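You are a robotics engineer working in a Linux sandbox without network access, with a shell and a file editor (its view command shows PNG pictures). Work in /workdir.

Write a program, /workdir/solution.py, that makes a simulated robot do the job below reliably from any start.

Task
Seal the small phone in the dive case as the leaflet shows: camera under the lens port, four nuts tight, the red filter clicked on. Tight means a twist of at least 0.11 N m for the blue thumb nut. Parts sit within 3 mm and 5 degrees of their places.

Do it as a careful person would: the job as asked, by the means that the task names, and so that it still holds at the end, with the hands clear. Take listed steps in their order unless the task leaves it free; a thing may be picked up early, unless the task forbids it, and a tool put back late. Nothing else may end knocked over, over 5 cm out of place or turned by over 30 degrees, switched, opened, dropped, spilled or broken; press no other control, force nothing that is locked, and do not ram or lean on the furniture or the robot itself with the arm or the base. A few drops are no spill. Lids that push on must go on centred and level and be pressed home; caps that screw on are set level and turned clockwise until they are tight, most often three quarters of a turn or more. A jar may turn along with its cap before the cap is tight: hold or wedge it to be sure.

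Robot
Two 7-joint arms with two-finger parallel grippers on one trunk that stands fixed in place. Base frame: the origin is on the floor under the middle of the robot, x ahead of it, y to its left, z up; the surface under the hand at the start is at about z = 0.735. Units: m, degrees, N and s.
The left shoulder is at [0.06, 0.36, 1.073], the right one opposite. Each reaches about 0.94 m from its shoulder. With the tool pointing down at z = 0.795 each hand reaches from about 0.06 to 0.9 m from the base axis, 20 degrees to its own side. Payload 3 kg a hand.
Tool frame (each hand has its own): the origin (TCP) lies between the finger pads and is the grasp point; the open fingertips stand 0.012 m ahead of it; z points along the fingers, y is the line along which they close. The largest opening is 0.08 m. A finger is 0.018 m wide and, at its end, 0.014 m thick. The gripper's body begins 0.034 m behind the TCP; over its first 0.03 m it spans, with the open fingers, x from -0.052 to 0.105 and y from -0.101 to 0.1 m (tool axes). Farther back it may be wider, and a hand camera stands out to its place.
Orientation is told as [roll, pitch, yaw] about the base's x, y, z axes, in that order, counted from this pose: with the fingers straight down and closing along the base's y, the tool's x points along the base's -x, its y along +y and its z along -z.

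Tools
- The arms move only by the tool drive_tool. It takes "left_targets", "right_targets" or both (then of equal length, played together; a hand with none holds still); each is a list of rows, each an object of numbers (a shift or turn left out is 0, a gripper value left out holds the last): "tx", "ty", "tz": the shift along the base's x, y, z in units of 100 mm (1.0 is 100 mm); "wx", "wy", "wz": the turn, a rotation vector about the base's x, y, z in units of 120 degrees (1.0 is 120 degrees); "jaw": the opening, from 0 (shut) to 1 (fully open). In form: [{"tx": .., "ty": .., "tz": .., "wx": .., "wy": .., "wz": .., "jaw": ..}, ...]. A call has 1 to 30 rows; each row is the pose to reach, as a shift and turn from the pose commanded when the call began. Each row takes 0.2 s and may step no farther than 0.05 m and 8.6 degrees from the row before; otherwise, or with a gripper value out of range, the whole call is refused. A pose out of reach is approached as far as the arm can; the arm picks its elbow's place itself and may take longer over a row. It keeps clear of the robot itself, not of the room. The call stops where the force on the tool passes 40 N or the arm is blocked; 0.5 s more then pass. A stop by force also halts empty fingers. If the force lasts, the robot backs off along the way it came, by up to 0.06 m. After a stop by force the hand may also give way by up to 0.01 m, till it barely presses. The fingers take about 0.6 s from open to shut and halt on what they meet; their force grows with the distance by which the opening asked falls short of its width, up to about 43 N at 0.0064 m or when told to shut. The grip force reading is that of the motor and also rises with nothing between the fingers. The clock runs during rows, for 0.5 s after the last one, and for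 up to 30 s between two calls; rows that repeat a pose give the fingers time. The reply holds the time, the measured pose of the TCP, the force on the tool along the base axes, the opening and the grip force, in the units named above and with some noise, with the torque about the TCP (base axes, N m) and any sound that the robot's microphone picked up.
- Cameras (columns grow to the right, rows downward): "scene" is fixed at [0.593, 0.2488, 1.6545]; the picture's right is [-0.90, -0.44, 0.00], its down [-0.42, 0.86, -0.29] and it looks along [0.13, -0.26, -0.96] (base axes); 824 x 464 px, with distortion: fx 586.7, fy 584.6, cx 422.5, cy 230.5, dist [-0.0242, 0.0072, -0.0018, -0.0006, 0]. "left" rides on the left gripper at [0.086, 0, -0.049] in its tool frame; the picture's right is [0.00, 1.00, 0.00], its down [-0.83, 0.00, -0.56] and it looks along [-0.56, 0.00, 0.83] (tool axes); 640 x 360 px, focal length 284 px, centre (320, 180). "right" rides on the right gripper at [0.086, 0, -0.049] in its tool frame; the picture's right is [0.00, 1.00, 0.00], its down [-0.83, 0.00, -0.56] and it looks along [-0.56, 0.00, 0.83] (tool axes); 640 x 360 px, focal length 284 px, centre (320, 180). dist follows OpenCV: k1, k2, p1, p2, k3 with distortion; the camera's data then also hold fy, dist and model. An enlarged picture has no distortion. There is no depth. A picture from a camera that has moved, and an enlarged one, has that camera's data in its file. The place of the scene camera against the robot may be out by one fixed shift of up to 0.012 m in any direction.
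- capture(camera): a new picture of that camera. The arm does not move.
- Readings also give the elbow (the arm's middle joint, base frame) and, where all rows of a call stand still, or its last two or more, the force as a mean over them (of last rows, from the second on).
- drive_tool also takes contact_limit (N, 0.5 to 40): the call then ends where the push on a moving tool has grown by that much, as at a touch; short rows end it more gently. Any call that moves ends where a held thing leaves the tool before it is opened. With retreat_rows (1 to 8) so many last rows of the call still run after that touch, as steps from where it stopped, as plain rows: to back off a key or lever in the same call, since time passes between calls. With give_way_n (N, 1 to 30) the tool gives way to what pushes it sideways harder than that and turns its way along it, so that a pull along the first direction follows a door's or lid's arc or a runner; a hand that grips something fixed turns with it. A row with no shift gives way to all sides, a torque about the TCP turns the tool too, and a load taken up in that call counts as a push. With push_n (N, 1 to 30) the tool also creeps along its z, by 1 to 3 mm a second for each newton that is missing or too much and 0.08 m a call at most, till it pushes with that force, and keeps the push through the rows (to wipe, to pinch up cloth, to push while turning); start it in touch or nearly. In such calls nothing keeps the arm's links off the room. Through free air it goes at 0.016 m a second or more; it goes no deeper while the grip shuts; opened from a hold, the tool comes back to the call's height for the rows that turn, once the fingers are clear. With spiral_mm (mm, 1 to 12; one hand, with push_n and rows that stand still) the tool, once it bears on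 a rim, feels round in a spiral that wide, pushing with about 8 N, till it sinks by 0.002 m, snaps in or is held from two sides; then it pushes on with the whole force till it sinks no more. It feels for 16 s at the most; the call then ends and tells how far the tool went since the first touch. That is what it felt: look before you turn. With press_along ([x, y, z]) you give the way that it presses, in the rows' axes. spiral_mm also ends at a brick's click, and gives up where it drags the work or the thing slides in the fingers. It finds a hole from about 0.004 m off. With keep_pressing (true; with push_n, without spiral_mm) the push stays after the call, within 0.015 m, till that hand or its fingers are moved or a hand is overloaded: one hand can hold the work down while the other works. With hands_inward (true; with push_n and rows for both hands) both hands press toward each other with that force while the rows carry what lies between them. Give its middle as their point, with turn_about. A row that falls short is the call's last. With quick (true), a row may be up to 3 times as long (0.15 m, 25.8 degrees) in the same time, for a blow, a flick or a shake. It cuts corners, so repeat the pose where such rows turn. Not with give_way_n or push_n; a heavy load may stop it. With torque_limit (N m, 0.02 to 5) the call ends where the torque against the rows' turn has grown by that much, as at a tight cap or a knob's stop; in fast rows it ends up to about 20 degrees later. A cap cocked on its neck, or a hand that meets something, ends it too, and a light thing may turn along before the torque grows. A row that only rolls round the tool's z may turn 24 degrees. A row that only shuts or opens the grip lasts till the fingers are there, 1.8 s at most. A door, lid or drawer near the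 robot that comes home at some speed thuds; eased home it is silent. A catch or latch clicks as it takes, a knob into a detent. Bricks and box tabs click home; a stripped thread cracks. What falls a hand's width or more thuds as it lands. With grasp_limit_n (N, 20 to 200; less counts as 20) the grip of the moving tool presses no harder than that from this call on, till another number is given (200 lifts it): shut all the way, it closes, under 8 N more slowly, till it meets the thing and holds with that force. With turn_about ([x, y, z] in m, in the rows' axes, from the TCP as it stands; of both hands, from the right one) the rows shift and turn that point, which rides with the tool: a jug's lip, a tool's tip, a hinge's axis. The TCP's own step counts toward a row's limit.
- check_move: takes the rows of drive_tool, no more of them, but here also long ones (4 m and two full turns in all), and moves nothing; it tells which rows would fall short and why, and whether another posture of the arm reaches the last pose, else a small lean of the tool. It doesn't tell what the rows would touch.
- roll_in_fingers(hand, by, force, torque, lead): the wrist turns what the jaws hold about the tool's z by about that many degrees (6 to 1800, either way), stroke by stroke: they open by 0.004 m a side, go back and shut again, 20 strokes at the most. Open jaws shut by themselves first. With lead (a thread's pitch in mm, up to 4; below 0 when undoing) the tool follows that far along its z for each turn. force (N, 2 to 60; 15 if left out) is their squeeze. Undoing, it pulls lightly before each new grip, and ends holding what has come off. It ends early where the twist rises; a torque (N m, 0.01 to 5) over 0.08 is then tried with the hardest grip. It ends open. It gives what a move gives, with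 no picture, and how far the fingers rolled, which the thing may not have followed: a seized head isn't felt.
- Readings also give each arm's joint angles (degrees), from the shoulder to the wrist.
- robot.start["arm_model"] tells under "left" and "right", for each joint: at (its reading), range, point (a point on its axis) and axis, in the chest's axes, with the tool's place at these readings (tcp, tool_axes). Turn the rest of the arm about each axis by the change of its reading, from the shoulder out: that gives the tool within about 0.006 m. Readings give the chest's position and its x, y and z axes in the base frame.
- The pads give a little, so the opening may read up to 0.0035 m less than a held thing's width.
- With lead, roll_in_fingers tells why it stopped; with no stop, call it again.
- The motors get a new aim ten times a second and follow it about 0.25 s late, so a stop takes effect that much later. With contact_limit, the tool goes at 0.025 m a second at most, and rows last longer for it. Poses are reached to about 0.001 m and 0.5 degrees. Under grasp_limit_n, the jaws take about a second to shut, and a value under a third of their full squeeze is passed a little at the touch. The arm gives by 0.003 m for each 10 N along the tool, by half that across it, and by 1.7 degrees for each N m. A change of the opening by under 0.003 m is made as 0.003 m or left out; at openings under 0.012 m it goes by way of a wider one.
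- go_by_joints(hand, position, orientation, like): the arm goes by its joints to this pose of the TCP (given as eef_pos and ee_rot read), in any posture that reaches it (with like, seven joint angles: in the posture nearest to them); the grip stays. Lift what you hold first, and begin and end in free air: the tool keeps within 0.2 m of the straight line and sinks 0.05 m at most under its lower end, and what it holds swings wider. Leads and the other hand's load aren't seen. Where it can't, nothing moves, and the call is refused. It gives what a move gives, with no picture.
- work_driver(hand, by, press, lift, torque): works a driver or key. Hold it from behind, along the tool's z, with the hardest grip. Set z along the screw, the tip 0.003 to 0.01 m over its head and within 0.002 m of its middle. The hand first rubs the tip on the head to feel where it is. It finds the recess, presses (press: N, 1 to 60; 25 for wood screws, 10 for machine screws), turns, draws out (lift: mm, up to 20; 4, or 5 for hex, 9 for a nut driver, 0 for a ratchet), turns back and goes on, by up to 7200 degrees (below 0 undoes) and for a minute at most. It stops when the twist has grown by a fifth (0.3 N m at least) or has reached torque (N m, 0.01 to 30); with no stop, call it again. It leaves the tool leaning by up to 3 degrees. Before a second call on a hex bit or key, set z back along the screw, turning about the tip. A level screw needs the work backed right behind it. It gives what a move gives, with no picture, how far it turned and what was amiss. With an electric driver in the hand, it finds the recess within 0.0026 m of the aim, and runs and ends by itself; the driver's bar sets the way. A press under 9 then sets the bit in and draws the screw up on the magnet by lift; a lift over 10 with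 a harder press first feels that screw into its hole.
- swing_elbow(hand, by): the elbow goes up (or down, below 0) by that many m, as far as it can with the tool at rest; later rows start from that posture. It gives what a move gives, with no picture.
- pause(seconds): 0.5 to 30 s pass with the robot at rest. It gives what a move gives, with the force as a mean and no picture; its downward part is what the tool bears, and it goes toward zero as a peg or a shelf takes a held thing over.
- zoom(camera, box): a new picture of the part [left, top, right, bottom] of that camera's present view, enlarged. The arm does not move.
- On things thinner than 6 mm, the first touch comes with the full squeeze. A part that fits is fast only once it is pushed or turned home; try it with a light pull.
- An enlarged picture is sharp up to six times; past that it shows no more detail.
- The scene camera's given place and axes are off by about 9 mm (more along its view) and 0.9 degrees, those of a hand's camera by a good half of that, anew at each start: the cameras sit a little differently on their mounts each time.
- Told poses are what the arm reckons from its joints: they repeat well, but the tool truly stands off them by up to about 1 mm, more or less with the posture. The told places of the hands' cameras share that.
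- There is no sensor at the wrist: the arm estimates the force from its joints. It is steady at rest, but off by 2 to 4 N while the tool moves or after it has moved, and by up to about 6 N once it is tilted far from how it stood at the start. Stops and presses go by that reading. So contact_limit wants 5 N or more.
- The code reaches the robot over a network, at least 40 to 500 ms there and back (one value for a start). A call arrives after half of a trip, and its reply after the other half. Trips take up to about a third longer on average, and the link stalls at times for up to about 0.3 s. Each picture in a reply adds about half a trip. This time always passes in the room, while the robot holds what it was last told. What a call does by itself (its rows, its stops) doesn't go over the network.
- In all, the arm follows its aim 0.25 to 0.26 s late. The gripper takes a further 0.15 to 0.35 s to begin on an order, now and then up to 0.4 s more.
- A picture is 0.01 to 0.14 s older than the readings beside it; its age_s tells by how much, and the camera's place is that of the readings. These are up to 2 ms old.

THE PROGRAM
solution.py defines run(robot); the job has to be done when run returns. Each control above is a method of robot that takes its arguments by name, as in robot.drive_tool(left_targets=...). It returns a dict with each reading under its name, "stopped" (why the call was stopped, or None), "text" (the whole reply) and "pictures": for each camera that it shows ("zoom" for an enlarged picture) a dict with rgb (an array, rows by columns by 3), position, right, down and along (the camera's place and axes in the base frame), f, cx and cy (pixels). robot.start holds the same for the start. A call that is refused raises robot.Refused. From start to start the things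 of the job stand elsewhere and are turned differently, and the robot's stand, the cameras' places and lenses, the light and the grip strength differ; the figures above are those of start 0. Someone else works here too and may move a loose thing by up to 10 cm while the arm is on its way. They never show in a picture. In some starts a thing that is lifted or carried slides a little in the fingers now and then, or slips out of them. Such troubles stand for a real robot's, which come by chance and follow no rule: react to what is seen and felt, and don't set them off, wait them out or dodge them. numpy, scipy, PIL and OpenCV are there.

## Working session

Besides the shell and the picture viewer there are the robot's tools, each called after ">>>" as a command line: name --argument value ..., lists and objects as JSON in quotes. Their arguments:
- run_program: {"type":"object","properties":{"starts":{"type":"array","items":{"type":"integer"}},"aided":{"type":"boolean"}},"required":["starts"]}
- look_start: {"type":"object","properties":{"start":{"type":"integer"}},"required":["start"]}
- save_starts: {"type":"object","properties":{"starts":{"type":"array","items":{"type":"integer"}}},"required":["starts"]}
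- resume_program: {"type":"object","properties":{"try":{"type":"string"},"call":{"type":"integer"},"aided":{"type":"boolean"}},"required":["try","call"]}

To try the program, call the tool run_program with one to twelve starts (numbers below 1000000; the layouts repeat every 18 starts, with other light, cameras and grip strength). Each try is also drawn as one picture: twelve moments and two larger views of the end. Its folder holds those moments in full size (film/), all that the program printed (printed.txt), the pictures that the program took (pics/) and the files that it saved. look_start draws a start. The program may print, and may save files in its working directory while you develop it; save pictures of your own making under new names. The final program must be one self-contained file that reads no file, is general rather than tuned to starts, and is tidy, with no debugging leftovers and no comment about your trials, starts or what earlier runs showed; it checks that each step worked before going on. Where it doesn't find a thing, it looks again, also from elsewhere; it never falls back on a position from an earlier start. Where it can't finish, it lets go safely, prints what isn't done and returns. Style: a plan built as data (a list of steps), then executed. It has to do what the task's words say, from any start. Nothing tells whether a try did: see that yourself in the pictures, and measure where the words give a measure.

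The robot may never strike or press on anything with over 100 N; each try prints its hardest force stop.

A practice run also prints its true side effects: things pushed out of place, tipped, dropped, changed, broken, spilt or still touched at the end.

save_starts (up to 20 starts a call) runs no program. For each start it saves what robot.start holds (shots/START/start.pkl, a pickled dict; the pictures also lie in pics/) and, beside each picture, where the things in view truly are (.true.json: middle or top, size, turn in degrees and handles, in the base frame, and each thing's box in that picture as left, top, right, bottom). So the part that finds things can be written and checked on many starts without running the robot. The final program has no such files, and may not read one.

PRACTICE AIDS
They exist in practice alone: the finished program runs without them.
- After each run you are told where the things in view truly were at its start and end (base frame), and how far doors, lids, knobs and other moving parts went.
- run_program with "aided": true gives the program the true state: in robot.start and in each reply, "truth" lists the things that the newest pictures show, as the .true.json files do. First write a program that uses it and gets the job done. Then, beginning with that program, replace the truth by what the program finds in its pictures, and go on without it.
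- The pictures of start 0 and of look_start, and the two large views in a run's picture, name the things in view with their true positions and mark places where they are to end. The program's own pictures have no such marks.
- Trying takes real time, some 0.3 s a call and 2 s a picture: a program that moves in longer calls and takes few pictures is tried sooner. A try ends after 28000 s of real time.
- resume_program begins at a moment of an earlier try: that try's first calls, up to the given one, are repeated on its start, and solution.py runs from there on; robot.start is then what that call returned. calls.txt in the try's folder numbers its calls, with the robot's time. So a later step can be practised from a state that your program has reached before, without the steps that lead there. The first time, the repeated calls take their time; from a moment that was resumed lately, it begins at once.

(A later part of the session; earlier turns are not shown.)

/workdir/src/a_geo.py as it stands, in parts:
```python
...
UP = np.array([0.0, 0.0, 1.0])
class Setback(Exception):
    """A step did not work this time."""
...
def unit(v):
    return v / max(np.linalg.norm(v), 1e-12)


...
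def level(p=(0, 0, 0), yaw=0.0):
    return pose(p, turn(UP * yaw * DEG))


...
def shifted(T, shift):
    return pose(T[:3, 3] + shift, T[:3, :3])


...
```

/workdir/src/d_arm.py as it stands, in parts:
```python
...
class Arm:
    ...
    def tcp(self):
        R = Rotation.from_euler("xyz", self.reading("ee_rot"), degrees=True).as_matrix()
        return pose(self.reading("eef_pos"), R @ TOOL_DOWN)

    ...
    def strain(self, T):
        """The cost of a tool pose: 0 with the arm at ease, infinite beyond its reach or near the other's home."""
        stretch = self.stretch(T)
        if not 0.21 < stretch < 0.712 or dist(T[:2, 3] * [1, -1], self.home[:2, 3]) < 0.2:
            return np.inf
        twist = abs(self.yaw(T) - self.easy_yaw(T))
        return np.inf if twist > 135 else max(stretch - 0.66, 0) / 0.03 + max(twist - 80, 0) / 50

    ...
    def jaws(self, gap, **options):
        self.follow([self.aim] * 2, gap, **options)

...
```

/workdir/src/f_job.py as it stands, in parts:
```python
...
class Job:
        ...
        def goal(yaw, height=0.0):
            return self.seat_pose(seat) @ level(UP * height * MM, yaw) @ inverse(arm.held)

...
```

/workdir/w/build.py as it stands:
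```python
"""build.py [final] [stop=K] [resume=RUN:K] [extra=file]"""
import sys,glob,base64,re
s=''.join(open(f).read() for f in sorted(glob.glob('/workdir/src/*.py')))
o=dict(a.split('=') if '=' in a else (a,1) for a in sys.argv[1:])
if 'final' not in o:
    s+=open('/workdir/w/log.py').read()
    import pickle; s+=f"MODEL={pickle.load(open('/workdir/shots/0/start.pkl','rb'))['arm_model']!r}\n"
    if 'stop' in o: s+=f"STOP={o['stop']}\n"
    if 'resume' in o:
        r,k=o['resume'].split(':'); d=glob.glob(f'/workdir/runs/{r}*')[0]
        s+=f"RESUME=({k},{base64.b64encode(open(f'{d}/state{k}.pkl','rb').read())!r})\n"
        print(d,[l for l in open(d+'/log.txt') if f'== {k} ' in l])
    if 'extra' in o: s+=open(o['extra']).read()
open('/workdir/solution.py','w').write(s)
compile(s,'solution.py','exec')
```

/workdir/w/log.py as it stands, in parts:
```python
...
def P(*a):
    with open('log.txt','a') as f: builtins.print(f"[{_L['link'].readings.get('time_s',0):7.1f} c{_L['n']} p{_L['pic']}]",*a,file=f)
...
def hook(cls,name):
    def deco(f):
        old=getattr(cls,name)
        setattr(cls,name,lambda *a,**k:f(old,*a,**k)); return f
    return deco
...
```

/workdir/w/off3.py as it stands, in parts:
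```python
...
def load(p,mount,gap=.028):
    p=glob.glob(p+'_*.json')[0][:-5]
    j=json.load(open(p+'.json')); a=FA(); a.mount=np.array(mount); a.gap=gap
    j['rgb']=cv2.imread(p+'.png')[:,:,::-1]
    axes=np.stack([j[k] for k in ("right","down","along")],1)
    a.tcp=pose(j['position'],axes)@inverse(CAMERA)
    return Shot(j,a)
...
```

```bash
cd /workdir; cat > w/x9.py <<'E'
_dropped=set(); _force=[0]
@hook(Job,'travel')
def _(old,self,arm,goal,gap=None):
    key=(arm.load.kind.name,len(self.bench.assembled)) if arm.load else None
    if key and key not in _dropped:
        _dropped.add(key); rng=np.random.default_rng(int(abs(goal[0,3])*1e7)+key[1])
        back=unit((arm.aim-goal)[:3,3]*[1,1,0])*rng.uniform(0,0.1 if key[1] else 0.015)
        g=shifted(goal,back+UP*0.008)
        if not key[1] and arm.strain(g)<0.3: g=g@level(yaw=rng.uniform(-15,15))
        old(self,arm,g); P('  DROP',key,(back*1e3).round())
        t=arm.load; arm.load=None; arm.jaws(min(arm.gap+0.012,0.08)); t.pose=arm.tcp@arm.held; _force[0]=1
        raise Setback('dropped on purpose')
    old(self,arm,goal,gap)
@hook(Job,'choose_grasp')
def _(old,self,thing,seat):
    if _force[0] and seat:
        _force[0]=0; P('  FORCED drag'); return None
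    return old(self,thing,seat)
PLAN=[s for s in PLAN if not s.task.startswith('tighten') and 'nut 4' not in s.task]
_p0=print
def print(*a):
    (P if 'Setback' in a[0] else _p0)(*a)
E
python w/build.py extra=w/x9.py; cat w/sb.sh
```

```text
for d in runs/$1*; do echo -n "${d#*start}: ";  grep -E "DROP|Setback|Done|Not done" $d/log.txt | sed "s/Setback at '.*': //;s/.*\] *DROP ('\([a-z]*\).*/[\1]/;s/^\[[^]]*c[0-9]* p[0-9]*\] //;s/the //g" | grep -v purpose | cut -c1-40 | uniq -c | sed 's/^ *1 //;s/^ *//' | tr '\n' ';'; echo; done
```

>>> run_program --starts '[0,2,3,5,6,9,11,12,14,16]' --aided true

```text
start 0: the program ran to its end; ended at 2503 s after 1390 calls; force stops 1, the hardest at 40 N; side effects: none; picture: runs/050_start0/film.png
truly, at the start (base frame, m): dive housing middle [0.741, 0.0, 0.756], turned -93.0 degrees; small teal phone middle [0.696, 0.119, 0.745], turned 85.0 degrees; clear housing lid middle [0.71, -0.15, 0.75], turned -92.0 degrees; blue thumb nut middle [0.664, 0.269, 0.745], turned 28.0 degrees; blue thumb nut middle [0.691, 0.229, 0.746], turned 174.0 degrees; blue thumb nut middle [0.611, 0.237, 0.746], turned -15.0 degrees; blue thumb nut middle [0.862, 0.109, 0.746], turned 175.0 degrees; red lens filter middle [0.617, -0.009, 0.747], turned -2.0 degrees; dive case board middle [0.734, 0.0, 0.738], turned -93.0 degrees
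truly, at the end (base frame, m): dive housing middle [0.457, -0.004, 0.75], turned 179.0 degrees; small teal phone middle [0.457, -0.011, 0.743], turned 179.0 degrees; clear housing lid middle [0.457, -0.012, 0.76], turned 179.0 degrees; blue thumb nut middle [0.496, 0.061, 0.761], turned -115.0 degrees; blue thumb nut middle [0.42, 0.062, 0.761], turned -169.0 degrees; blue thumb nut middle [0.494, -0.085, 0.761], turned 154.0 degrees; blue thumb nut middle [0.862, 0.109, 0.746], turned 175.0 degrees; red lens filter middle [0.456, -0.056, 0.764], turned 24.0 degrees
Done: the phone is sealed in, four nuts are tight and the filter is clicked on.

start 2: the program ran to its end; ended at 2113 s after 1350 calls; force stops 3, the hardest at 40 N; side effects: none; picture: runs/050_start2/film.png
truly, at the start (base frame, m): dive housing middle [0.638, 0.124, 0.756], turned -93.0 degrees; small teal phone middle [0.679, 0.31, 0.745], turned 148.0 degrees; clear housing lid middle [0.574, -0.11, 0.75], turned 43.0 degrees; blue thumb nut middle [0.587, 0.203, 0.746], turned -178.0 degrees; blue thumb nut middle [0.584, 0.322, 0.746], turned 0.0 degrees; blue thumb nut middle [0.496, 0.307, 0.743], turned -63.0 degrees; blue thumb nut middle [0.772, 0.265, 0.746], turned 95.0 degrees; red lens filter middle [0.499, 0.237, 0.747], turned 172.0 degrees; dive case leaflet middle [0.921, -0.022, 0.868], turned -93.0 degrees; dive case board middle [0.631, 0.125, 0.738], turned -93.0 degrees
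truly, at the end (base frame, m): dive housing middle [0.392, -0.004, 0.75], turned 175.0 degrees; small teal phone middle [0.39, -0.011, 0.743], turned 175.0 degrees; clear housing lid middle [0.39, -0.011, 0.76], turned 175.0 degrees; blue thumb nut middle [0.422, -0.087, 0.761], turned 173.0 degrees; blue thumb nut middle [0.435, 0.058, 0.761], turned -147.0 degrees; blue thumb nut middle [0.36, 0.065, 0.761], turned 66.0 degrees; blue thumb nut middle [0.772, 0.265, 0.746], turned 95.0 degrees; red lens filter middle [0.386, -0.055, 0.764], turned 99.0 degrees; dive case board middle [0.631, 0.125, 0.738], turned -93.0 degrees
Done: the phone is sealed in, four nuts are tight and the filter is clicked on.

start 3: the program ran to its end; ended at 2448 s after 1588 calls; force stops 1, the hardest at 40 N; side effects: none; picture: runs/050_start3/film.png
truly, at the start (base frame, m): dive housing middle [0.647, -0.095, 0.756], turned -90.0 degrees; small teal phone middle [0.606, 0.024, 0.745], turned -64.0 degrees; clear housing lid middle [0.685, -0.292, 0.75], turned 144.0 degrees; blue thumb nut middle [0.579, 0.148, 0.746], turned 17.0 degrees; blue thumb nut middle [0.571, 0.104, 0.746], turned -84.0 degrees; blue thumb nut middle [0.635, 0.16, 0.746], turned 147.0 degrees; blue thumb nut middle [0.774, 0.015, 0.746], turned 173.0 degrees; red lens filter middle [0.737, 0.14, 0.747], turned 40.0 degrees; dive case board middle [0.64, -0.095, 0.738], turned -90.0 degrees
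truly, at the end (base frame, m): dive housing middle [0.395, 0.0, 0.75], turned 174.0 degrees; small teal phone middle [0.394, -0.007, 0.743], turned 174.0 degrees; clear housing lid middle [0.394, -0.007, 0.76], turned 174.0 degrees; blue thumb nut middle [0.364, 0.069, 0.761], turned -84.0 degrees; blue thumb nut middle [0.425, -0.084, 0.761], turned -12.0 degrees; blue thumb nut middle [0.44, 0.061, 0.761], turned -32.0 degrees; blue thumb nut middle [0.774, 0.015, 0.746], turned 173.0 degrees; red lens filter middle [0.39, -0.05, 0.764], turned -152.0 degrees; short pink lead middle [0.519, 0.688, 0.737]; dive case board middle [0.64, -0.095, 0.738], turned -90.0 degrees; narrow pink plug middle [0.602, 0.669, 0.739], turned -90.0 degrees
Done: the phone is sealed in, four nuts are tight and the filter is clicked on.

start 5: the program ran to its end; ended at 2548 s after 1530 calls; force stops 0; side effects: none; picture: runs/050_start5/film.png
truly, at the start (base frame, m): dive housing middle [0.791, -0.051, 0.756], turned -13.0 degrees; small teal phone middle [0.776, 0.137, 0.745], turned 98.0 degrees; clear housing lid middle [0.671, -0.236, 0.75], turned -115.0 degrees; blue thumb nut middle [0.774, 0.262, 0.744], turned 123.0 degrees; blue thumb nut middle [0.609, 0.028, 0.746], turned -48.0 degrees; blue thumb nut middle [0.596, -0.027, 0.746], turned -156.0 degrees; blue thumb nut middle [0.84, 0.215, 0.746], turned -145.0 degrees; red lens filter middle [0.616, 0.161, 0.747], turned 59.0 degrees; dive case board middle [0.723, -0.005, 0.738], turned -92.0 degrees
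truly, at the end (base frame, m): dive housing middle [0.442, 0.01, 0.75], turned -179.0 degrees; small teal phone middle [0.441, 0.003, 0.743], turned -179.0 degrees; clear housing lid middle [0.442, 0.003, 0.76], turned -179.0 degrees; blue thumb nut middle [0.479, 0.077, 0.761], turned -41.0 degrees; blue thumb nut middle [0.403, 0.075, 0.761], turned 130.0 degrees; blue thumb nut middle [0.481, -0.069, 0.761], turned 22.0 degrees; blue thumb nut middle [0.841, 0.214, 0.746], turned -143.0 degrees; red lens filter middle [0.443, -0.041, 0.764], turned -166.0 degrees
Done: the phone is sealed in, four nuts are tight and the filter is clicked on.

start 6: the program ran to its end; ended at 4019 s after 2438 calls; force stops 1, the hardest at 40 N; side effects: none; picture: runs/050_start6/film.png
truly, at the start (base frame, m): dive housing middle [0.556, -0.005, 0.756], turned 110.0 degrees; small teal phone middle [0.634, 0.119, 0.745], turned -89.0 degrees; clear housing lid middle [0.615, -0.204, 0.75], turned -21.0 degrees; blue thumb nut middle [0.736, 0.239, 0.746], turned -90.0 degrees; blue thumb nut middle [0.528, 0.158, 0.746], turned -94.0 degrees; blue thumb nut middle [0.575, 0.182, 0.746], turned -145.0 degrees; blue thumb nut middle [0.784, 0.077, 0.74], turned -25.0 degrees; red lens filter middle [0.626, 0.257, 0.746], turned 126.0 degrees; dive case board middle [0.622, -0.012, 0.738], turned -89.0 degrees; dive case leaflet middle [0.914, 0.048, 0.868], turned -88.0 degrees
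truly, at the end (base frame, m): dive housing middle [0.389, 0.016, 0.75], turned 178.0 degrees; small teal phone middle [0.389, 0.009, 0.743], turned 178.0 degrees; clear housing lid middle [0.388, 0.01, 0.76], turned 178.0 degrees; blue thumb nut middle [0.353, 0.083, 0.761], turned 11.0 degrees; blue thumb nut middle [0.45, -0.014, 0.74], turned -159.0 degrees; blue thumb nut middle [0.424, -0.066, 0.761], turned 129.0 degrees; blue thumb nut middle [0.429, 0.08, 0.761], turned 83.0 degrees; red lens filter middle [0.387, -0.034, 0.764], turned 97.0 degrees
Done: the phone is sealed in, four nuts are tight and the filter is clicked on.

start 9: the program ran to its end; ended at 2541 s after 1743 calls; force stops 0; side effects: none; picture: runs/050_start9/film.png
truly, at the start (base frame, m): dive housing middle [0.558, -0.184, 0.756], turned -3.0 degrees; small teal phone middle [0.765, -0.079, 0.745], turned -171.0 degrees; clear housing lid middle [0.72, -0.339, 0.75], turned -147.0 degrees; blue thumb nut middle [0.62, -0.023, 0.746], turned 73.0 degrees; blue thumb nut middle [0.575, 0.062, 0.746], turned 47.0 degrees; blue thumb nut middle [0.614, 0.048, 0.746], turned -16.0 degrees; blue thumb nut middle [0.833, -0.051, 0.744], turned 108.0 degrees; red lens filter middle [0.549, 0.12, 0.745], turned 119.0 degrees; dive case board middle [0.69, -0.145, 0.738], turned -90.0 degrees
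truly, at the end (base frame, m): dive housing middle [0.436, 0.014, 0.75], turned 179.0 degrees; small teal phone middle [0.435, 0.007, 0.743], turned 178.0 degrees; clear housing lid middle [0.435, 0.007, 0.76], turned 178.0 degrees; blue thumb nut middle [0.472, -0.067, 0.761], turned -136.0 degrees; blue thumb nut middle [0.399, 0.081, 0.761], turned -143.0 degrees; blue thumb nut middle [0.475, 0.079, 0.761], turned -92.0 degrees; blue thumb nut middle [0.833, -0.051, 0.744], turned 108.0 degrees; red lens filter middle [0.434, -0.037, 0.764], turned 96.0 degrees; short pink lead middle [0.568, 0.639, 0.737]; dive case board middle [0.69, -0.145, 0.738], turned -90.0 degrees; narrow pink plug middle [0.652, 0.619, 0.739], turned -90.0 degrees
Done: the phone is sealed in, four nuts are tight and the filter is clicked on.

start 11: the program ran to its end; ended at 2124 s after 1443 calls; force stops 1, the hardest at 40 N; side effects: none; picture: runs/050_start11/film.png
truly, at the start (base frame, m): dive housing middle [0.634, -0.093, 0.756], turned -91.0 degrees; small teal phone middle [0.625, 0.008, 0.745], turned 99.0 degrees; clear housing lid middle [0.661, -0.266, 0.75], turned 58.0 degrees; blue thumb nut middle [0.521, 0.123, 0.746], turned -114.0 degrees; blue thumb nut middle [0.57, 0.167, 0.746], turned 124.0 degrees; blue thumb nut middle [0.745, 0.145, 0.746], turned 106.0 degrees; blue thumb nut middle [0.743, -0.016, 0.746], turned -52.0 degrees; red lens filter middle [0.502, 0.057, 0.747], turned 114.0 degrees; dive case board middle [0.626, -0.093, 0.738], turned -91.0 degrees
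truly, at the end (base frame, m): dive housing middle [0.391, -0.015, 0.75], turned 178.0 degrees; small teal phone middle [0.39, -0.023, 0.743], turned 178.0 degrees; clear housing lid middle [0.39, -0.023, 0.76], turned 178.0 degrees; blue thumb nut middle [0.426, -0.097, 0.761], turned -16.0 degrees; blue thumb nut middle [0.355, 0.052, 0.761], turned 173.0 degrees; blue thumb nut middle [0.745, 0.145, 0.746], turned 106.0 degrees; blue thumb nut middle [0.431, 0.049, 0.761], turned -33.0 degrees; red lens filter middle [0.388, -0.067, 0.764], turned -140.0 degrees; dive case board middle [0.626, -0.093, 0.738], turned -91.0 degrees; short pink lead middle [0.519, 0.688, 0.737]; narrow pink plug middle [0.602, 0.669, 0.739], turned -90.0 degrees
Done: the phone is sealed in, four nuts are tight and the filter is clicked on.

start 12: the program ran to its end; ended at 2775 s after 1465 calls; force stops 2, the hardest at 40 N; side effects: none; picture: runs/050_start12/film.png
truly, at the start (base frame, m): dive housing middle [0.553, 0.008, 0.756], turned 55.0 degrees; small teal phone middle [0.544, 0.222, 0.745], turned -174.0 degrees; clear housing lid middle [0.63, -0.189, 0.75], turned -173.0 degrees; blue thumb nut middle [0.705, 0.013, 0.746], turned 20.0 degrees; blue thumb nut middle [0.642, 0.201, 0.746], turned -121.0 degrees; blue thumb nut middle [0.774, 0.276, 0.743], turned -4.0 degrees; blue thumb nut middle [0.778, 0.031, 0.74], turned 172.0 degrees; red lens filter middle [0.67, 0.258, 0.747], turned -15.0 degrees; dive case board middle [0.629, 0.01, 0.738], turned -93.0 degrees
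truly, at the end (base frame, m): dive housing middle [0.395, 0.028, 0.75], turned 177.0 degrees; small teal phone middle [0.395, 0.021, 0.743], turned 176.0 degrees; clear housing lid middle [0.395, 0.021, 0.76], turned 177.0 degrees; blue thumb nut middle [0.428, -0.055, 0.761], turned -52.0 degrees; blue thumb nut middle [0.361, 0.095, 0.761], turned -41.0 degrees; blue thumb nut middle [0.774, 0.276, 0.743], turned -4.0 degrees; blue thumb nut middle [0.437, 0.091, 0.761], turned -56.0 degrees; red lens filter middle [0.393, -0.023, 0.764], turned -108.0 degrees
Done: the phone is sealed in, four nuts are tight and the filter is clicked on.

start 14: the program ran to its end; ended at 2941 s after 2034 calls; force stops 2, the hardest at 40 N; side effects: none; picture: runs/050_start14/film.png
truly, at the start (base frame, m): dive housing middle [0.51, 0.02, 0.756], turned -151.0 degrees; small teal phone middle [0.688, 0.132, 0.745], turned -93.0 degrees; clear housing lid middle [0.665, -0.263, 0.75], turned -147.0 degrees; blue thumb nut middle [0.656, -0.021, 0.746], turned -53.0 degrees; blue thumb nut middle [0.665, 0.227, 0.746], turned -171.0 degrees; blue thumb nut middle [0.701, 0.213, 0.746], turned -116.0 degrees; blue thumb nut middle [0.77, 0.21, 0.745], turned -48.0 degrees; red lens filter middle [0.617, 0.248, 0.747], turned 63.0 degrees; dive case board middle [0.637, -0.014, 0.738], turned -88.0 degrees; dive case leaflet middle [0.919, -0.03, 0.868], turned -87.0 degrees
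truly, at the end (base frame, m): dive housing middle [0.406, -0.013, 0.75], turned 177.0 degrees; small teal phone middle [0.406, -0.021, 0.743], turned 177.0 degrees; clear housing lid middle [0.406, -0.021, 0.76], turned 177.0 degrees; blue thumb nut middle [0.44, -0.095, 0.761], turned -142.0 degrees; blue thumb nut middle [0.371, 0.054, 0.761], turned -172.0 degrees; blue thumb nut middle [0.447, 0.051, 0.761], turned -9.0 degrees; blue thumb nut middle [0.77, 0.21, 0.745], turned -48.0 degrees; red lens filter middle [0.404, -0.065, 0.764], turned -55.0 degrees
Done: the phone is sealed in, four nuts are tight and the filter is clicked on.

start 16: the program ran to its end; ended at 2254 s after 1265 calls; force stops 3, the hardest at 40 N; side effects: none; picture: runs/050_start16/film.png
truly, at the start (base frame, m): dive housing middle [0.695, -0.076, 0.756], turned 119.0 degrees; small teal phone middle [0.79, 0.116, 0.745], turned -165.0 degrees; clear housing lid middle [0.792, -0.244, 0.75], turned -91.0 degrees; blue thumb nut middle [0.648, 0.148, 0.746], turned 148.0 degrees; blue thumb nut middle [0.596, 0.224, 0.74], turned 53.0 degrees; blue thumb nut middle [0.651, 0.101, 0.746], turned 161.0 degrees; blue thumb nut middle [0.885, 0.129, 0.746], turned 76.0 degrees; red lens filter middle [0.658, 0.058, 0.747], turned -91.0 degrees; dive case board middle [0.75, -0.074, 0.738], turned -91.0 degrees
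truly, at the end (base frame, m): dive housing middle [0.456, -0.002, 0.75], turned 176.0 degrees; small teal phone middle [0.456, -0.009, 0.743], turned 177.0 degrees; clear housing lid middle [0.456, -0.009, 0.76], turned 176.0 degrees; blue thumb nut middle [0.498, 0.061, 0.761], turned -15.0 degrees; blue thumb nut middle [0.423, 0.066, 0.761], turned 80.0 degrees; blue thumb nut middle [0.489, -0.085, 0.761], turned 35.0 degrees; blue thumb nut middle [0.885, 0.129, 0.746], turned 76.0 degrees; red lens filter middle [0.454, -0.053, 0.764], turned 20.0 degrees
Done: the phone is sealed in, four nuts are tight and the filter is clicked on.
```

```bash
cd /workdir; sh w/sb.sh 050
```

```text
0: [phone];no hand could grasp phone as it lay;[lid];no hand could grasp lid as it lay;[nut];no hand could grasp nut as it lay;[nut];no hand could grasp nut as it lay;[nut];no hand could grasp nut as it lay;[filter];no hand could grasp filter as it lay;Done: phone is sealed in, four nuts are ;
11: [phone];no hand could grasp phone as it lay;[lid];no hand could grasp lid as it lay;[nut];no hand could grasp nut as it lay;[nut];no hand could grasp nut as it lay;[nut];no hand could grasp nut as it lay;[filter];Done: phone is sealed in, four nuts are ;
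12: [phone];no hand could grasp lid as it lay;[lid];no hand could grasp lid as it lay;[nut];no hand could grasp nut as it lay;[nut];no hand could grasp nut as it lay;[nut];no hand could grasp nut as it lay;[filter];no hand could grasp filter as it lay;Done: phone is sealed in, four nuts are ;
14: [phone];no hand could grasp phone as it lay;8 fingers met something on way to phone;[lid];no hand could grasp lid as it lay;nut is not seen where it should be;[nut];no hand could grasp nut as it lay;[nut];no hand could grasp nut as it lay;[nut];no hand could grasp nut as it lay;[filter];no hand could grasp filter as it lay;Done: phone is sealed in, four nuts are ;
16: left arm stopped: stopped in row 4 (left;[lid];no hand could grasp lid as it lay;[nut];no hand could grasp nut as it lay;[nut];no hand could grasp nut as it lay;[nut];no hand could grasp nut as it lay;[filter];no hand could grasp filter as it lay;Done: phone is sealed in, four nuts are ;
2: [phone];no hand could grasp lid as it lay;[lid];no hand could grasp lid as it lay;[nut];no hand could grasp nut as it lay;[nut];no hand could grasp nut as it lay;[nut];no hand could grasp nut as it lay;[filter];no hand could grasp filter as it lay;Done: phone is sealed in, four nuts are ;
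3: housing slipped out of fingers;[phone];no hand could grasp phone as it lay;lid is not seen where it should be;lid slipped out of fingers;[lid];no hand could grasp nut as it lay;[nut];no hand could grasp nut as it lay;[nut];no hand could grasp nut as it lay;[nut];no hand could grasp nut as it lay;[filter];2 no hand could grasp filter as it lay;Done: phone is sealed in, four nuts are ;
5: left arm stopped: stopped in row 5 (left;[phone];no hand could grasp phone as it lay;lid slipped out of fingers;[lid];no hand could grasp lid as it lay;[nut];no hand could grasp nut as it lay;[nut];no hand could grasp nut as it lay;[nut];no hand could grasp nut as it lay;[filter];no hand could grasp filter as it lay;Done: phone is sealed in, four nuts are ;
6: [phone];3 no hand could grasp phone as it lay;[lid];no hand could grasp lid as it lay;[nut];2 no hand could grasp nut as it lay;nut is not seen where it should be;2 no hand could grasp nut as it lay;2 fingers met something on way to nut;nut is not seen where it should be;[nut];no hand could grasp nut as it lay;nut is not seen where it should be;[nut];no hand could grasp nut as it lay;nut slipped out of fingers;[filter];no hand could grasp filter as it lay;Done: phone is sealed in, four nuts are ;
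9: [phone];5 no hand could grasp phone as it lay;[lid];no hand could grasp lid as it lay;[nut];no hand could grasp nut as it lay;[nut];no hand could grasp nut as it lay;[nut];no hand could grasp nut as it lay;[filter];no hand could grasp filter as it lay;Done: phone is sealed in, four nuts are ;
```

```bash
cd /workdir; for d in runs/050*; do grep -B4 -A1 "passed its limit" $d/log.txt | grep -E "fit|drags|passed|dragged|grasp" | cut -c1-150 | sed "s/^/${d#*start}: /"; done | head -70
```

```text
0: [ 1377.1 c827 p183]   drags [(1.6, [9.0, 29.0]), (1.7, [-7.0, 29.0]), (1.7, [24.0, 38.0]), (1.9, [33.0, 30.0]), (1.9, [2.0, 45.0]), (1.9, [1.0, 30.0])
0: [ 1391.7 c833 p183]    drive_tool ['stopped in row 3 (left hand): the force on the tool passed its limit at 40 N (the readings are from after the stop
0: [ 1391.7 c833 p183]   dragged to [478.4  87.7 758.8] yaw 101.9 tilt 0.1 [ 1.7 -2.6 -1.8]
11: [ 1724.8 c1217 p248]   drags [(2.8, [-14.0, 58.0]), (3.4, [-18.0, 73.0]), (3.5, [-25.0, 102.0]), (4.1, [-21.0, 87.0]), (4.3, [-29.0, 117.0]), (4.7, [-
11: [ 1741.1 c1223 p248]    drive_tool ['stopped in row 20 (left hand): the force on the tool passed its limit at 40 N (the readings are from after the st
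11: [ 1741.1 c1223 p248]   dragged to [460.3  86.9 758.4] yaw 96.9 tilt 0.5 [ 0.1 -3.8 -2.9]
12: [  460.8 c295 p66]   drags [(2.4, [-7.0, 13.0]), (2.4, [-3.0, 15.0]), (2.4, [-13.0, 27.0]), (2.4, [-20.0, 40.0]), (2.4, [-6.0, 29.0]), (2.4, [-27.0, 5
12: [  474.5 c301 p66]    drive_tool ['stopped in row 6 (right hand): the force on the tool passed its limit at 40 N (the readings are from after the stop
12: [  474.5 c301 p66]   dragged to [ 624.9 -178.6  771.6] yaw -118.5 tilt 0.1 [ 2.2 -0.8  1.1]
12: [ 1917.0 c1023 p218]   drags [(3.3, [-21.0, 103.0]), (3.8, [-24.0, 118.0]), (4.2, [-18.0, 88.0]), (4.3, [-30.0, 147.0]), (4.4, [-15.0, 73.0]), (4.5, [
12: [ 1932.8 c1029 p218]    drive_tool ['stopped in row 8 (left hand): the force on the tool passed its limit at 40 N (the readings are from after the sto
12: [ 1932.8 c1029 p218]   dragged to [483.2  70.6 764.3] yaw 99.2 tilt 0.2 [-0.6  0.8  1.4]
14: [ 1233.5 c1025 p244]   drags [(0.9, [51.0, 32.0]), (0.9, [60.0, 2.0]), (1.0, [15.0, -3.0]), (1.0, [89.0, 55.0]), (1.0, [10.0, 11.0]), (1.0, [14.0, 4.0
14: [ 1243.9 c1031 p244]    drive_tool ['stopped in row 2 (right hand): the force on the tool passed its limit at 40 N (the readings are from after the st
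14: [ 1243.9 c1031 p244]   dragged to [439.4 -43.4 792. ] yaw -95.2 tilt 0.3 [-1.9 -0.9  1.7]
14: [ 1512.7 c1250 p295]   drags [(0.2, [-4.0, 14.0]), (0.2, [29.0, 9.0]), (0.3, [15.0, 0.0]), (0.3, [10.0, 44.0]), (0.4, [11.0, -10.0]), (0.4, [14.0, 26.
14: [ 1525.7 c1256 p295]    drive_tool ['stopped in row 4 (right hand): the force on the tool passed its limit at 40 N (the readings are from after the st
14: [ 1525.7 c1256 p295]   dragged to [533.  -32.  764.5] yaw -100.9 tilt 0.2 [-2.  -0.5  3.9]
16: [  803.5 c546 p118]   drags [(-0.1, [11.0, 10.0]), (0.1, [14.0, -4.0]), (0.1, [16.0, 26.0]), (0.2, [8.0, 29.0]), (0.2, [13.0, -8.0]), (0.3, [4.0, 14.0
16: [  817.6 c552 p118]    drive_tool ['stopped in row 4 (right hand): the force on the tool passed its limit at 40 N (the readings are from after the sto
16: [  817.6 c552 p118]   dragged to [552.6 -18.9 758.3] yaw -100.4 tilt 0.1 [ 0.7 -0.6 -1.6]
16: [ 1218.7 c740 p159]   drags [(1.1, [29.0, -8.0]), (1.2, [15.0, 4.0]), (1.2, [7.0, -13.0]), (1.3, [-10.0, 11.0]), (1.3, [29.0, 7.0]), (1.3, [13.0, -8.0
16: [ 1233.4 c746 p159]    drive_tool ['stopped in row 5 (left hand): the force on the tool passed its limit at 40 N (the readings are from after the stop
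16: [ 1233.4 c746 p159]   dragged to [497.8 118.6 758.9] yaw 106.0 tilt 0.1 [-0.3 -0.3 -0.8]
16: [ 1643.2 c934 p200]   drags [(0.6, [36.0, -66.0]), (0.6, [13.0, 7.0]), (0.7, [26.0, -16.0]), (0.7, [30.0, -1.0]), (0.8, [14.0, -58.0]), (0.9, [41.0, -
16: [ 1659.0 c940 p200]    drive_tool ['stopped in row 10 (left hand): the force on the tool passed its limit at 40 N (the readings are from after the sto
16: [ 1659.0 c940 p200]   dragged to [546.2  58.1 759. ] yaw 104.4 tilt 0.1 [-0.9  0.8  1.7]
2: [  367.6 c298 p66]   dragged to [ 573.  -104.9  771.3] yaw -109.1 tilt 0.2 [-0.4 -0.8  0.9]
2: [  367.6 c298 p66] Setback at 'put the lid on, port over the camera': no hand could grasp the lid as it lay
2: [  370.3 c300 p66]    drive_tool ['stopped in row 1 (right hand): the force on the tool passed its limit at 40 N (the readings are from after the stop
2: [ 1555.3 c1025 p213]   dragged to [459.  103.8 758.3] yaw 102.7 tilt 0.1 [ 1.1 -1.   3. ]
2: [ 1555.3 c1025 p213] Setback at 'set nut 3 on its stud': no hand could grasp the nut as it lay
2: [ 1556.3 c1026 p213]    drive_tool ['stopped in row 1 (left hand): the force on the tool passed its limit at 40 N (the readings are from after the sto
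2: [ 1557.1 c1027 p213]    drive_tool ['stopped in row 1 (left hand): the force on the tool passed its limit at 40 N (the readings are from after the sto
3: [  844.4 c687 p158]   drags [(6.5, [0.0, -120.0]), (6.6, [0.0, -105.0]), (6.6, [0.0, -90.0]), (6.9, [-0.0, 135.0]), (6.9, [-0.0, 180.0]), (7.0, [0.0, 
3: [  859.1 c693 p158]    drive_tool ['stopped in row 8 (right hand): the force on the tool passed its limit at 40 N (the readings are from after the sto
3: [  859.1 c693 p158]   dragged to [483.6 -43.4 758.2] yaw -96.8 tilt 0.3 [0.5 0.8 0.9]
6: [  515.1 c364 p82]   dragged to [389.   38.8 766.6] yaw 89.5 tilt 0.1 [2.8 0.7 4.1]
6: [  515.1 c364 p82] Setback at 'lay the phone in, camera at the port's end': no hand could grasp the phone as it lay
6: [  516.7 c365 p82]    drive_tool ['stopped in row 1 (left hand): the force on the tool passed its limit at 40 N (the readings are from after the stop)
```

```bash
cd /workdir; for s in 14 9; do echo == $s; awk '/== 5/,/== 6/' runs/050_start$s/log.txt | grep -E "drag|feel|measured|grasp p" | cut -c1-170 | head -34; done; echo == 6; awk '/== 7/,/== 8/' runs/050_start6/log.txt | grep -E "drag|feel|fit nut|grasp n|Setback" | cut -c1-170 | head -50
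```

```text
== 14
[  270.2 c227 p50]    feel left 16.0 short 0.0 F [0.8 0.1 1.3] gap 0.068
[  274.0 c229 p50]   grasp phone left cost 0.0 final True lean 0 yaw -3 stretch 0.591 open 68 gap 55.5 grip 35.8 held [ 0.3  0.  13.6] 0
[  340.1 c284 p64]   measured phone [-3.4  3.5 12.4] yaw -15.9 tilt 7.2
[  350.6 c292 p66]   FORCED drag
[  359.6 c296 p66]    feel right 30.0 short 12.3 F [ 0.1 -0.6  0.7] gap 0.0
[  363.3 c298 p66]   dragged to [415.    6.7 771.8] yaw -91.1 tilt 0.4 [-0.3 -0.6  2.4]
[  423.1 c350 p80]   measured phone [-2.6 -2.  12.9] yaw -18.9 tilt 6.0
[  443.2 c367 p83]    feel right 16.0 short 5.8 F [0.4 0.2 2.3] gap 0.0626
[  501.1 c418 p97]   measured phone [-2.6 -2.  12.9] yaw -18.8 tilt 6.3
[  522.1 c435 p100]    feel right 16.0 short 6.5 F [0.  1.3 2.2] gap 0.0635
[  580.5 c486 p114]   measured phone [-2.5 -2.1 12.8] yaw -18.8 tilt 6.4
[  603.0 c504 p117]    feel right 16.0 short 6.0 F [-0.4 -0.6  3.3] gap 0.0626
[  663.2 c555 p131]   measured phone [-2.6 -2.  12.9] yaw -18.8 tilt 6.0
[  683.2 c572 p134]    feel right 16.0 short 5.9 F [ 0.3 -0.1  2.2] gap 0.063
[  743.9 c623 p148]   measured phone [-2.5 -1.9 12.9] yaw -18.8 tilt 5.9
[  765.0 c640 p151]    feel right 16.0 short 5.8 F [-1.1 -0.1  1.3] gap 0.0626
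[  825.7 c691 p165]   measured phone [-2.6 -2.  12.9] yaw -18.8 tilt 6.1
[  851.8 c710 p168]    feel left 16.0 short 6.0 F [0.  1.  1.7] gap 0.0626
[  911.2 c761 p182]   measured phone [-2.6 -1.9 12.9] yaw -18.9 tilt 6.0
[  931.8 c778 p185]    feel right 16.0 short 6.0 F [-1.6  0.2  1.2] gap 0.0626
[  991.7 c829 p199]   measured phone [-2.5 -2.  12.7] yaw -18.8 tilt 6.4
[ 1012.9 c846 p202]    feel right 16.0 short 6.2 F [ 0.3 -0.5  2.2] gap 0.0627
[ 1074.7 c897 p216]   measured phone [-2.6 -1.9 12.8] yaw -18.8 tilt 6.3
[ 1098.2 c916 p219]    feel left 16.0 short 0.0 F [1.3 0.7 1.6] gap 0.0626
[ 1101.8 c918 p219]   grasp phone left cost 1.6 final True lean 6 yaw -109 stretch 0.458 open 63 gap 55.5 grip 35.7 held [-0.5  0.  13.3] 0
[ 1113.3 c927 p221]    feel left 18.0 short 2.5 F [ 0.1  2.4 -0.4] gap 0.0555
[ 1129.1 c942 p225]   measured phone [ 0.6 -0.1  4. ] yaw 0.1 tilt 0.2
== 9
[  251.1 c227 p50]    feel right 16.0 short 0.0 F [-0.1  0.7  1.3] gap 0.0679
[  254.6 c229 p50]   grasp phone right cost 0.7 final True lean 0 yaw 99 stretch 0.681 open 68 gap 55.7 grip 26.6 held [-0.7  0.  12.9] 0
[  321.1 c285 p64]   measured phone [-6.2  9.6 10.9] yaw -12.2 tilt 6.2
[  330.6 c293 p66]   FORCED drag
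[  339.4 c297 p66]    feel left 30.0 short 11.8 F [-0.4  0.9  0.7] gap 0.0
[  343.0 c299 p66]   dragged to [447.8  30.8 769.9] yaw 93.1 tilt 0.3 [0.9 3.2 0.5]
[  402.0 c352 p80]   measured phone [-4.2  7.4 10.3] yaw -9.4 tilt 5.5
[  422.5 c364 p82]    feel left 30.0 short 10.8 F [1.1 0.4 0.4] gap 0.0
[  425.7 c366 p82]   dragged to [450.5  30.3 770. ] yaw 92.9 tilt 0.4 [-0.2  1.7  1.4]
[  483.5 c419 p96]   measured phone [-3.2  6.7 10.2] yaw -8.5 tilt 5.4
[  502.6 c431 p98]    feel left 30.0 short 10.8 F [-1.2  1.   1.5] gap 0.0
[  506.0 c433 p98]   dragged to [446.7  29.2 769.7] yaw 92.5 tilt 0.3 [-0.4  3.3  1.7]
[  564.3 c486 p112]   measured phone [-2.3  5.3 10.5] yaw -6.8 tilt 5.5
[  583.1 c498 p114]    feel left 30.0 short 11.0 F [0.  1.  0.9] gap 0.0
[  586.4 c500 p114]   dragged to [441.4  28.9 767. ] yaw 92.8 tilt 0.4 [2.6 5.9 9.6]
[  647.8 c553 p128]   measured phone [-1.2  5.2  8.6] yaw -6.2 tilt 4.3
[  666.5 c565 p130]    feel left 30.0 short 11.6 F [0.3 3.3 2.4] gap 0.0
[  669.9 c567 p130]   dragged to [439.8  28.1 763.7] yaw 92.4 tilt 0.0 [-0.7  2.   0.5]
[  729.7 c620 p144]   measured phone [ 0.1 -0.1  4.1] yaw -0.2 tilt 0.5
== 6
[  980.4 c684 p151]   fit nut q 0.93 [527.7 157.4 745.9] yaw 58.1 tilt 4.2 | d [-1.2 -0.5 -0.7] 
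[  990.2 c691 p152]   fit nut q 0.94 [526.8 157.4 745.9] yaw 57.7 tilt 0.0 | d [-0.9  0.1  0. ] 
[  995.3 c693 p152]    feel left 16.0 short 0.0 F [ 0.5 -0.8  0.5] gap 0.03
[  998.9 c695 p152]   grasp nut left cost 0.0 final True lean 0 yaw -137 stretch 0.437 open 30 gap 17.0 grip 29.6 held [-0.2  0.   8.6] 0
[ 1003.8 c698 p152] Setback at 'set nut 1 on its stud': dropped on purpose
[ 1071.0 c745 p164]   fit nut q 0.88 [450.  -14.5 740.1] yaw 122.6 tilt 0.6 | d [-0.8 -0.1 -6.5] 
[ 1071.0 c745 p164]   FORCED drag
[ 1071.0 c745 p164]   drags [(8.2, [30.0, 1.0]), (8.2, [29.0, -7.0]), (8.2, [29.0, 8.0]), (8.7, [31.0, 32.0]), (9.2, [26.0, -14.0]), (9.3, [26.0, 15.0])] 0.5
[ 1079.9 c749 p164]    feel right 30.0 short 20.4 F [-2.4  0.8  4.2] gap 0.0
[ 1083.2 c751 p164]   dragged to [451.4 -14.3 768.1] yaw -93.6 tilt 0.1 [-2.7 -0.2  5.9]
[ 1083.2 c751 p164] Setback at 'set nut 1 on its stud': no hand could grasp the nut as it lay
[ 1155.8 c801 p176]   fit nut q 0.88 [449.9 -14.4 739.7] yaw -94.8 tilt 0.7 | d [-0.7 -1.  -6.9] 
[ 1155.8 c801 p176]   drags [(8.1, [29.0, -7.0]), (8.2, [30.0, 1.0]), (8.4, [29.0, 8.0]), (8.4, [26.0, -14.0]), (8.6, [26.0, 15.0]), (9.6, [31.0, 32.0])] 0.4
[ 1168.9 c805 p176]    feel right 30.0 short 21.2 F [-1.9  1.5  3.3] gap 0.0
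[ 1173.8 c807 p176]   dragged to [478.5 -22.  758.6] yaw -93.4 tilt 0.1 [-2.6  0.6  1.8]
[ 1173.8 c807 p176] Setback at 'set nut 1 on its stud': no hand could grasp the nut as it lay
[ 1245.0 c857 p188]   fit nut q 0.93 [449.9 -14.6 740.3] yaw -60.5 tilt 1.4 | d [-0.8 -0.4 -6.3] 
[ 1258.7 c865 p189]   fit nut q 0.36 [450.8 -13.7 740.3] yaw -60.6 tilt 0.0 | d [0.9 1.  0. ] 
[ 1258.7 c865 p189] Setback at 'set nut 1 on its stud': the nut is not seen where it should be
[ 1328.5 c914 p201]   fit nut q 0.87 [449.9 -14.7 740.1] yaw 161.6 tilt 1.0 | d [-1.1 -0.6 -6.5] 
[ 1328.5 c914 p201]   drags [(8.1, [30.0, 1.0]), (8.5, [29.0, -7.0]), (8.6, [29.0, 8.0]), (9.1, [31.0, 32.0]), (9.3, [32.0, -31.0]), (9.4, [26.0, 15.0])] 0.5
[ 1341.8 c918 p201]    feel right 30.0 short 20.4 F [-1.  -0.1  3.4] gap 0.0
[ 1345.4 c920 p201]   dragged to [451.3 -14.3 768.2] yaw -93.5 tilt 0.0 [-1.3  1.   2. ]
[ 1345.4 c920 p201] Setback at 'set nut 1 on its stud': no hand could grasp the nut as it lay
[ 1414.8 c970 p213]   fit nut q 0.89 [449.9 -14.4 739.9] yaw 143.0 tilt 1.8 | d [-0.8 -0.6 -6.7] 
[ 1414.8 c970 p213]   drags [(8.1, [29.0, 8.0]), (8.5, [30.0, 1.0]), (8.7, [29.0, -7.0]), (9.4, [26.0, -15.0]), (9.5, [32.0, -31.0]), (9.6, [31.0, 32.0])] 0.5
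[ 1427.0 c974 p213]    feel right 30.0 short 20.6 F [-1.2 -1.3  3.8] gap 0.0
[ 1430.4 c976 p213]   dragged to [452.6 -13.6 768.1] yaw -93.6 tilt 0.1 [-1.7 -1.1  2.9]
[ 1430.4 c976 p213] Setback at 'set nut 1 on its stud': no hand could grasp the nut as it lay
[ 1500.7 c1026 p225]   fit nut q 0.86 [450.  -14.5 740. ] yaw 165.7 tilt 0.8 | d [-0.7  0.1 -6.6] 
[ 1512.5 c1034 p226]   fit nut q 1.00 [450.  -14.4 740. ] yaw 165.9 tilt 0.0 | d [0.  0.1 0. ] 
[ 1517.3 c1037 p226]    feel left 16.0 short 14.9 F [ 0.7 -0.7  0.8] gap 0.03
[ 1517.3 c1037 p226] Setback at 'set nut 1 on its stud': the fingers met something on the way to the nut
[ 1588.8 c1086 p238]   fit nut q 0.78 [449.9 -14.5 740. ] yaw 168.5 tilt 1.4 | d [-1.  -0.7 -6.6] 
[ 1600.6 c1093 p239]   fit nut q 0.59 [446.1 -15.2 740. ] yaw 168.8 tilt 0.0 | d [-3.9 -0.7 -0. ] 
[ 1605.4 c1095 p239]    feel right 16.0 short 7.3 F [-0.5 -1.6  3.7] gap 0.03
[ 1605.4 c1095 p239] Setback at 'set nut 1 on its stud': the fingers met something on the way to the nut
[ 1676.9 c1144 p251]   fit nut q 0.80 [450.  -14.8 740.4] yaw 149.7 tilt 1.1 | d [-0.7 -1.1 -6.2] 
[ 1688.5 c1152 p252]   fit nut q 0.37 [449.6 -14.7 740.4] yaw 149.7 tilt 0.0 | d [-0.4  0.1 -0. ] 
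[ 1688.5 c1152 p252] Setback at 'set nut 1 on its stud': the nut is not seen where it should be
[ 1754.8 c1200 p264]   fit nut q 0.97 [575.  181.5 746.6] yaw 75.4 tilt 2.4 | d [-1.4  0.  -0. ] 
[ 1763.6 c1207 p265]   fit nut q 1.00 [575.4 181.3 746.6] yaw 75.5 tilt 0.0 | d [ 0.4 -0.1  0. ] 
[ 1769.9 c1210 p265]    feel left 16.0 short 0.0 F [ 1.1 -0.5  0.1] gap 0.03
[ 1773.2 c1212 p265]   grasp nut left cost -0.7 final True lean 0 yaw -90 stretch 0.471 open 30 gap 16.6 grip 30.0 held [-0.4  0.   8. ] 0
[ 1778.2 c1216 p266]   fit nut q 1.00 [430.3 -58.6 812. ] yaw -164.0 tilt 1.2 | d [0.1 0.5 0.8] 
[ 1784.8 c1220 p267]    feel left 10.5 short 2.1 F [ 0.5 -2.   0.7] gap 0.0163
[ 1801.8 c1235 p271]   fit nut q 0.99 [430.  -59.3 766.1] yaw -132.9 tilt 0.4 | d [ 0.4 -0.7 -0.1] 
```

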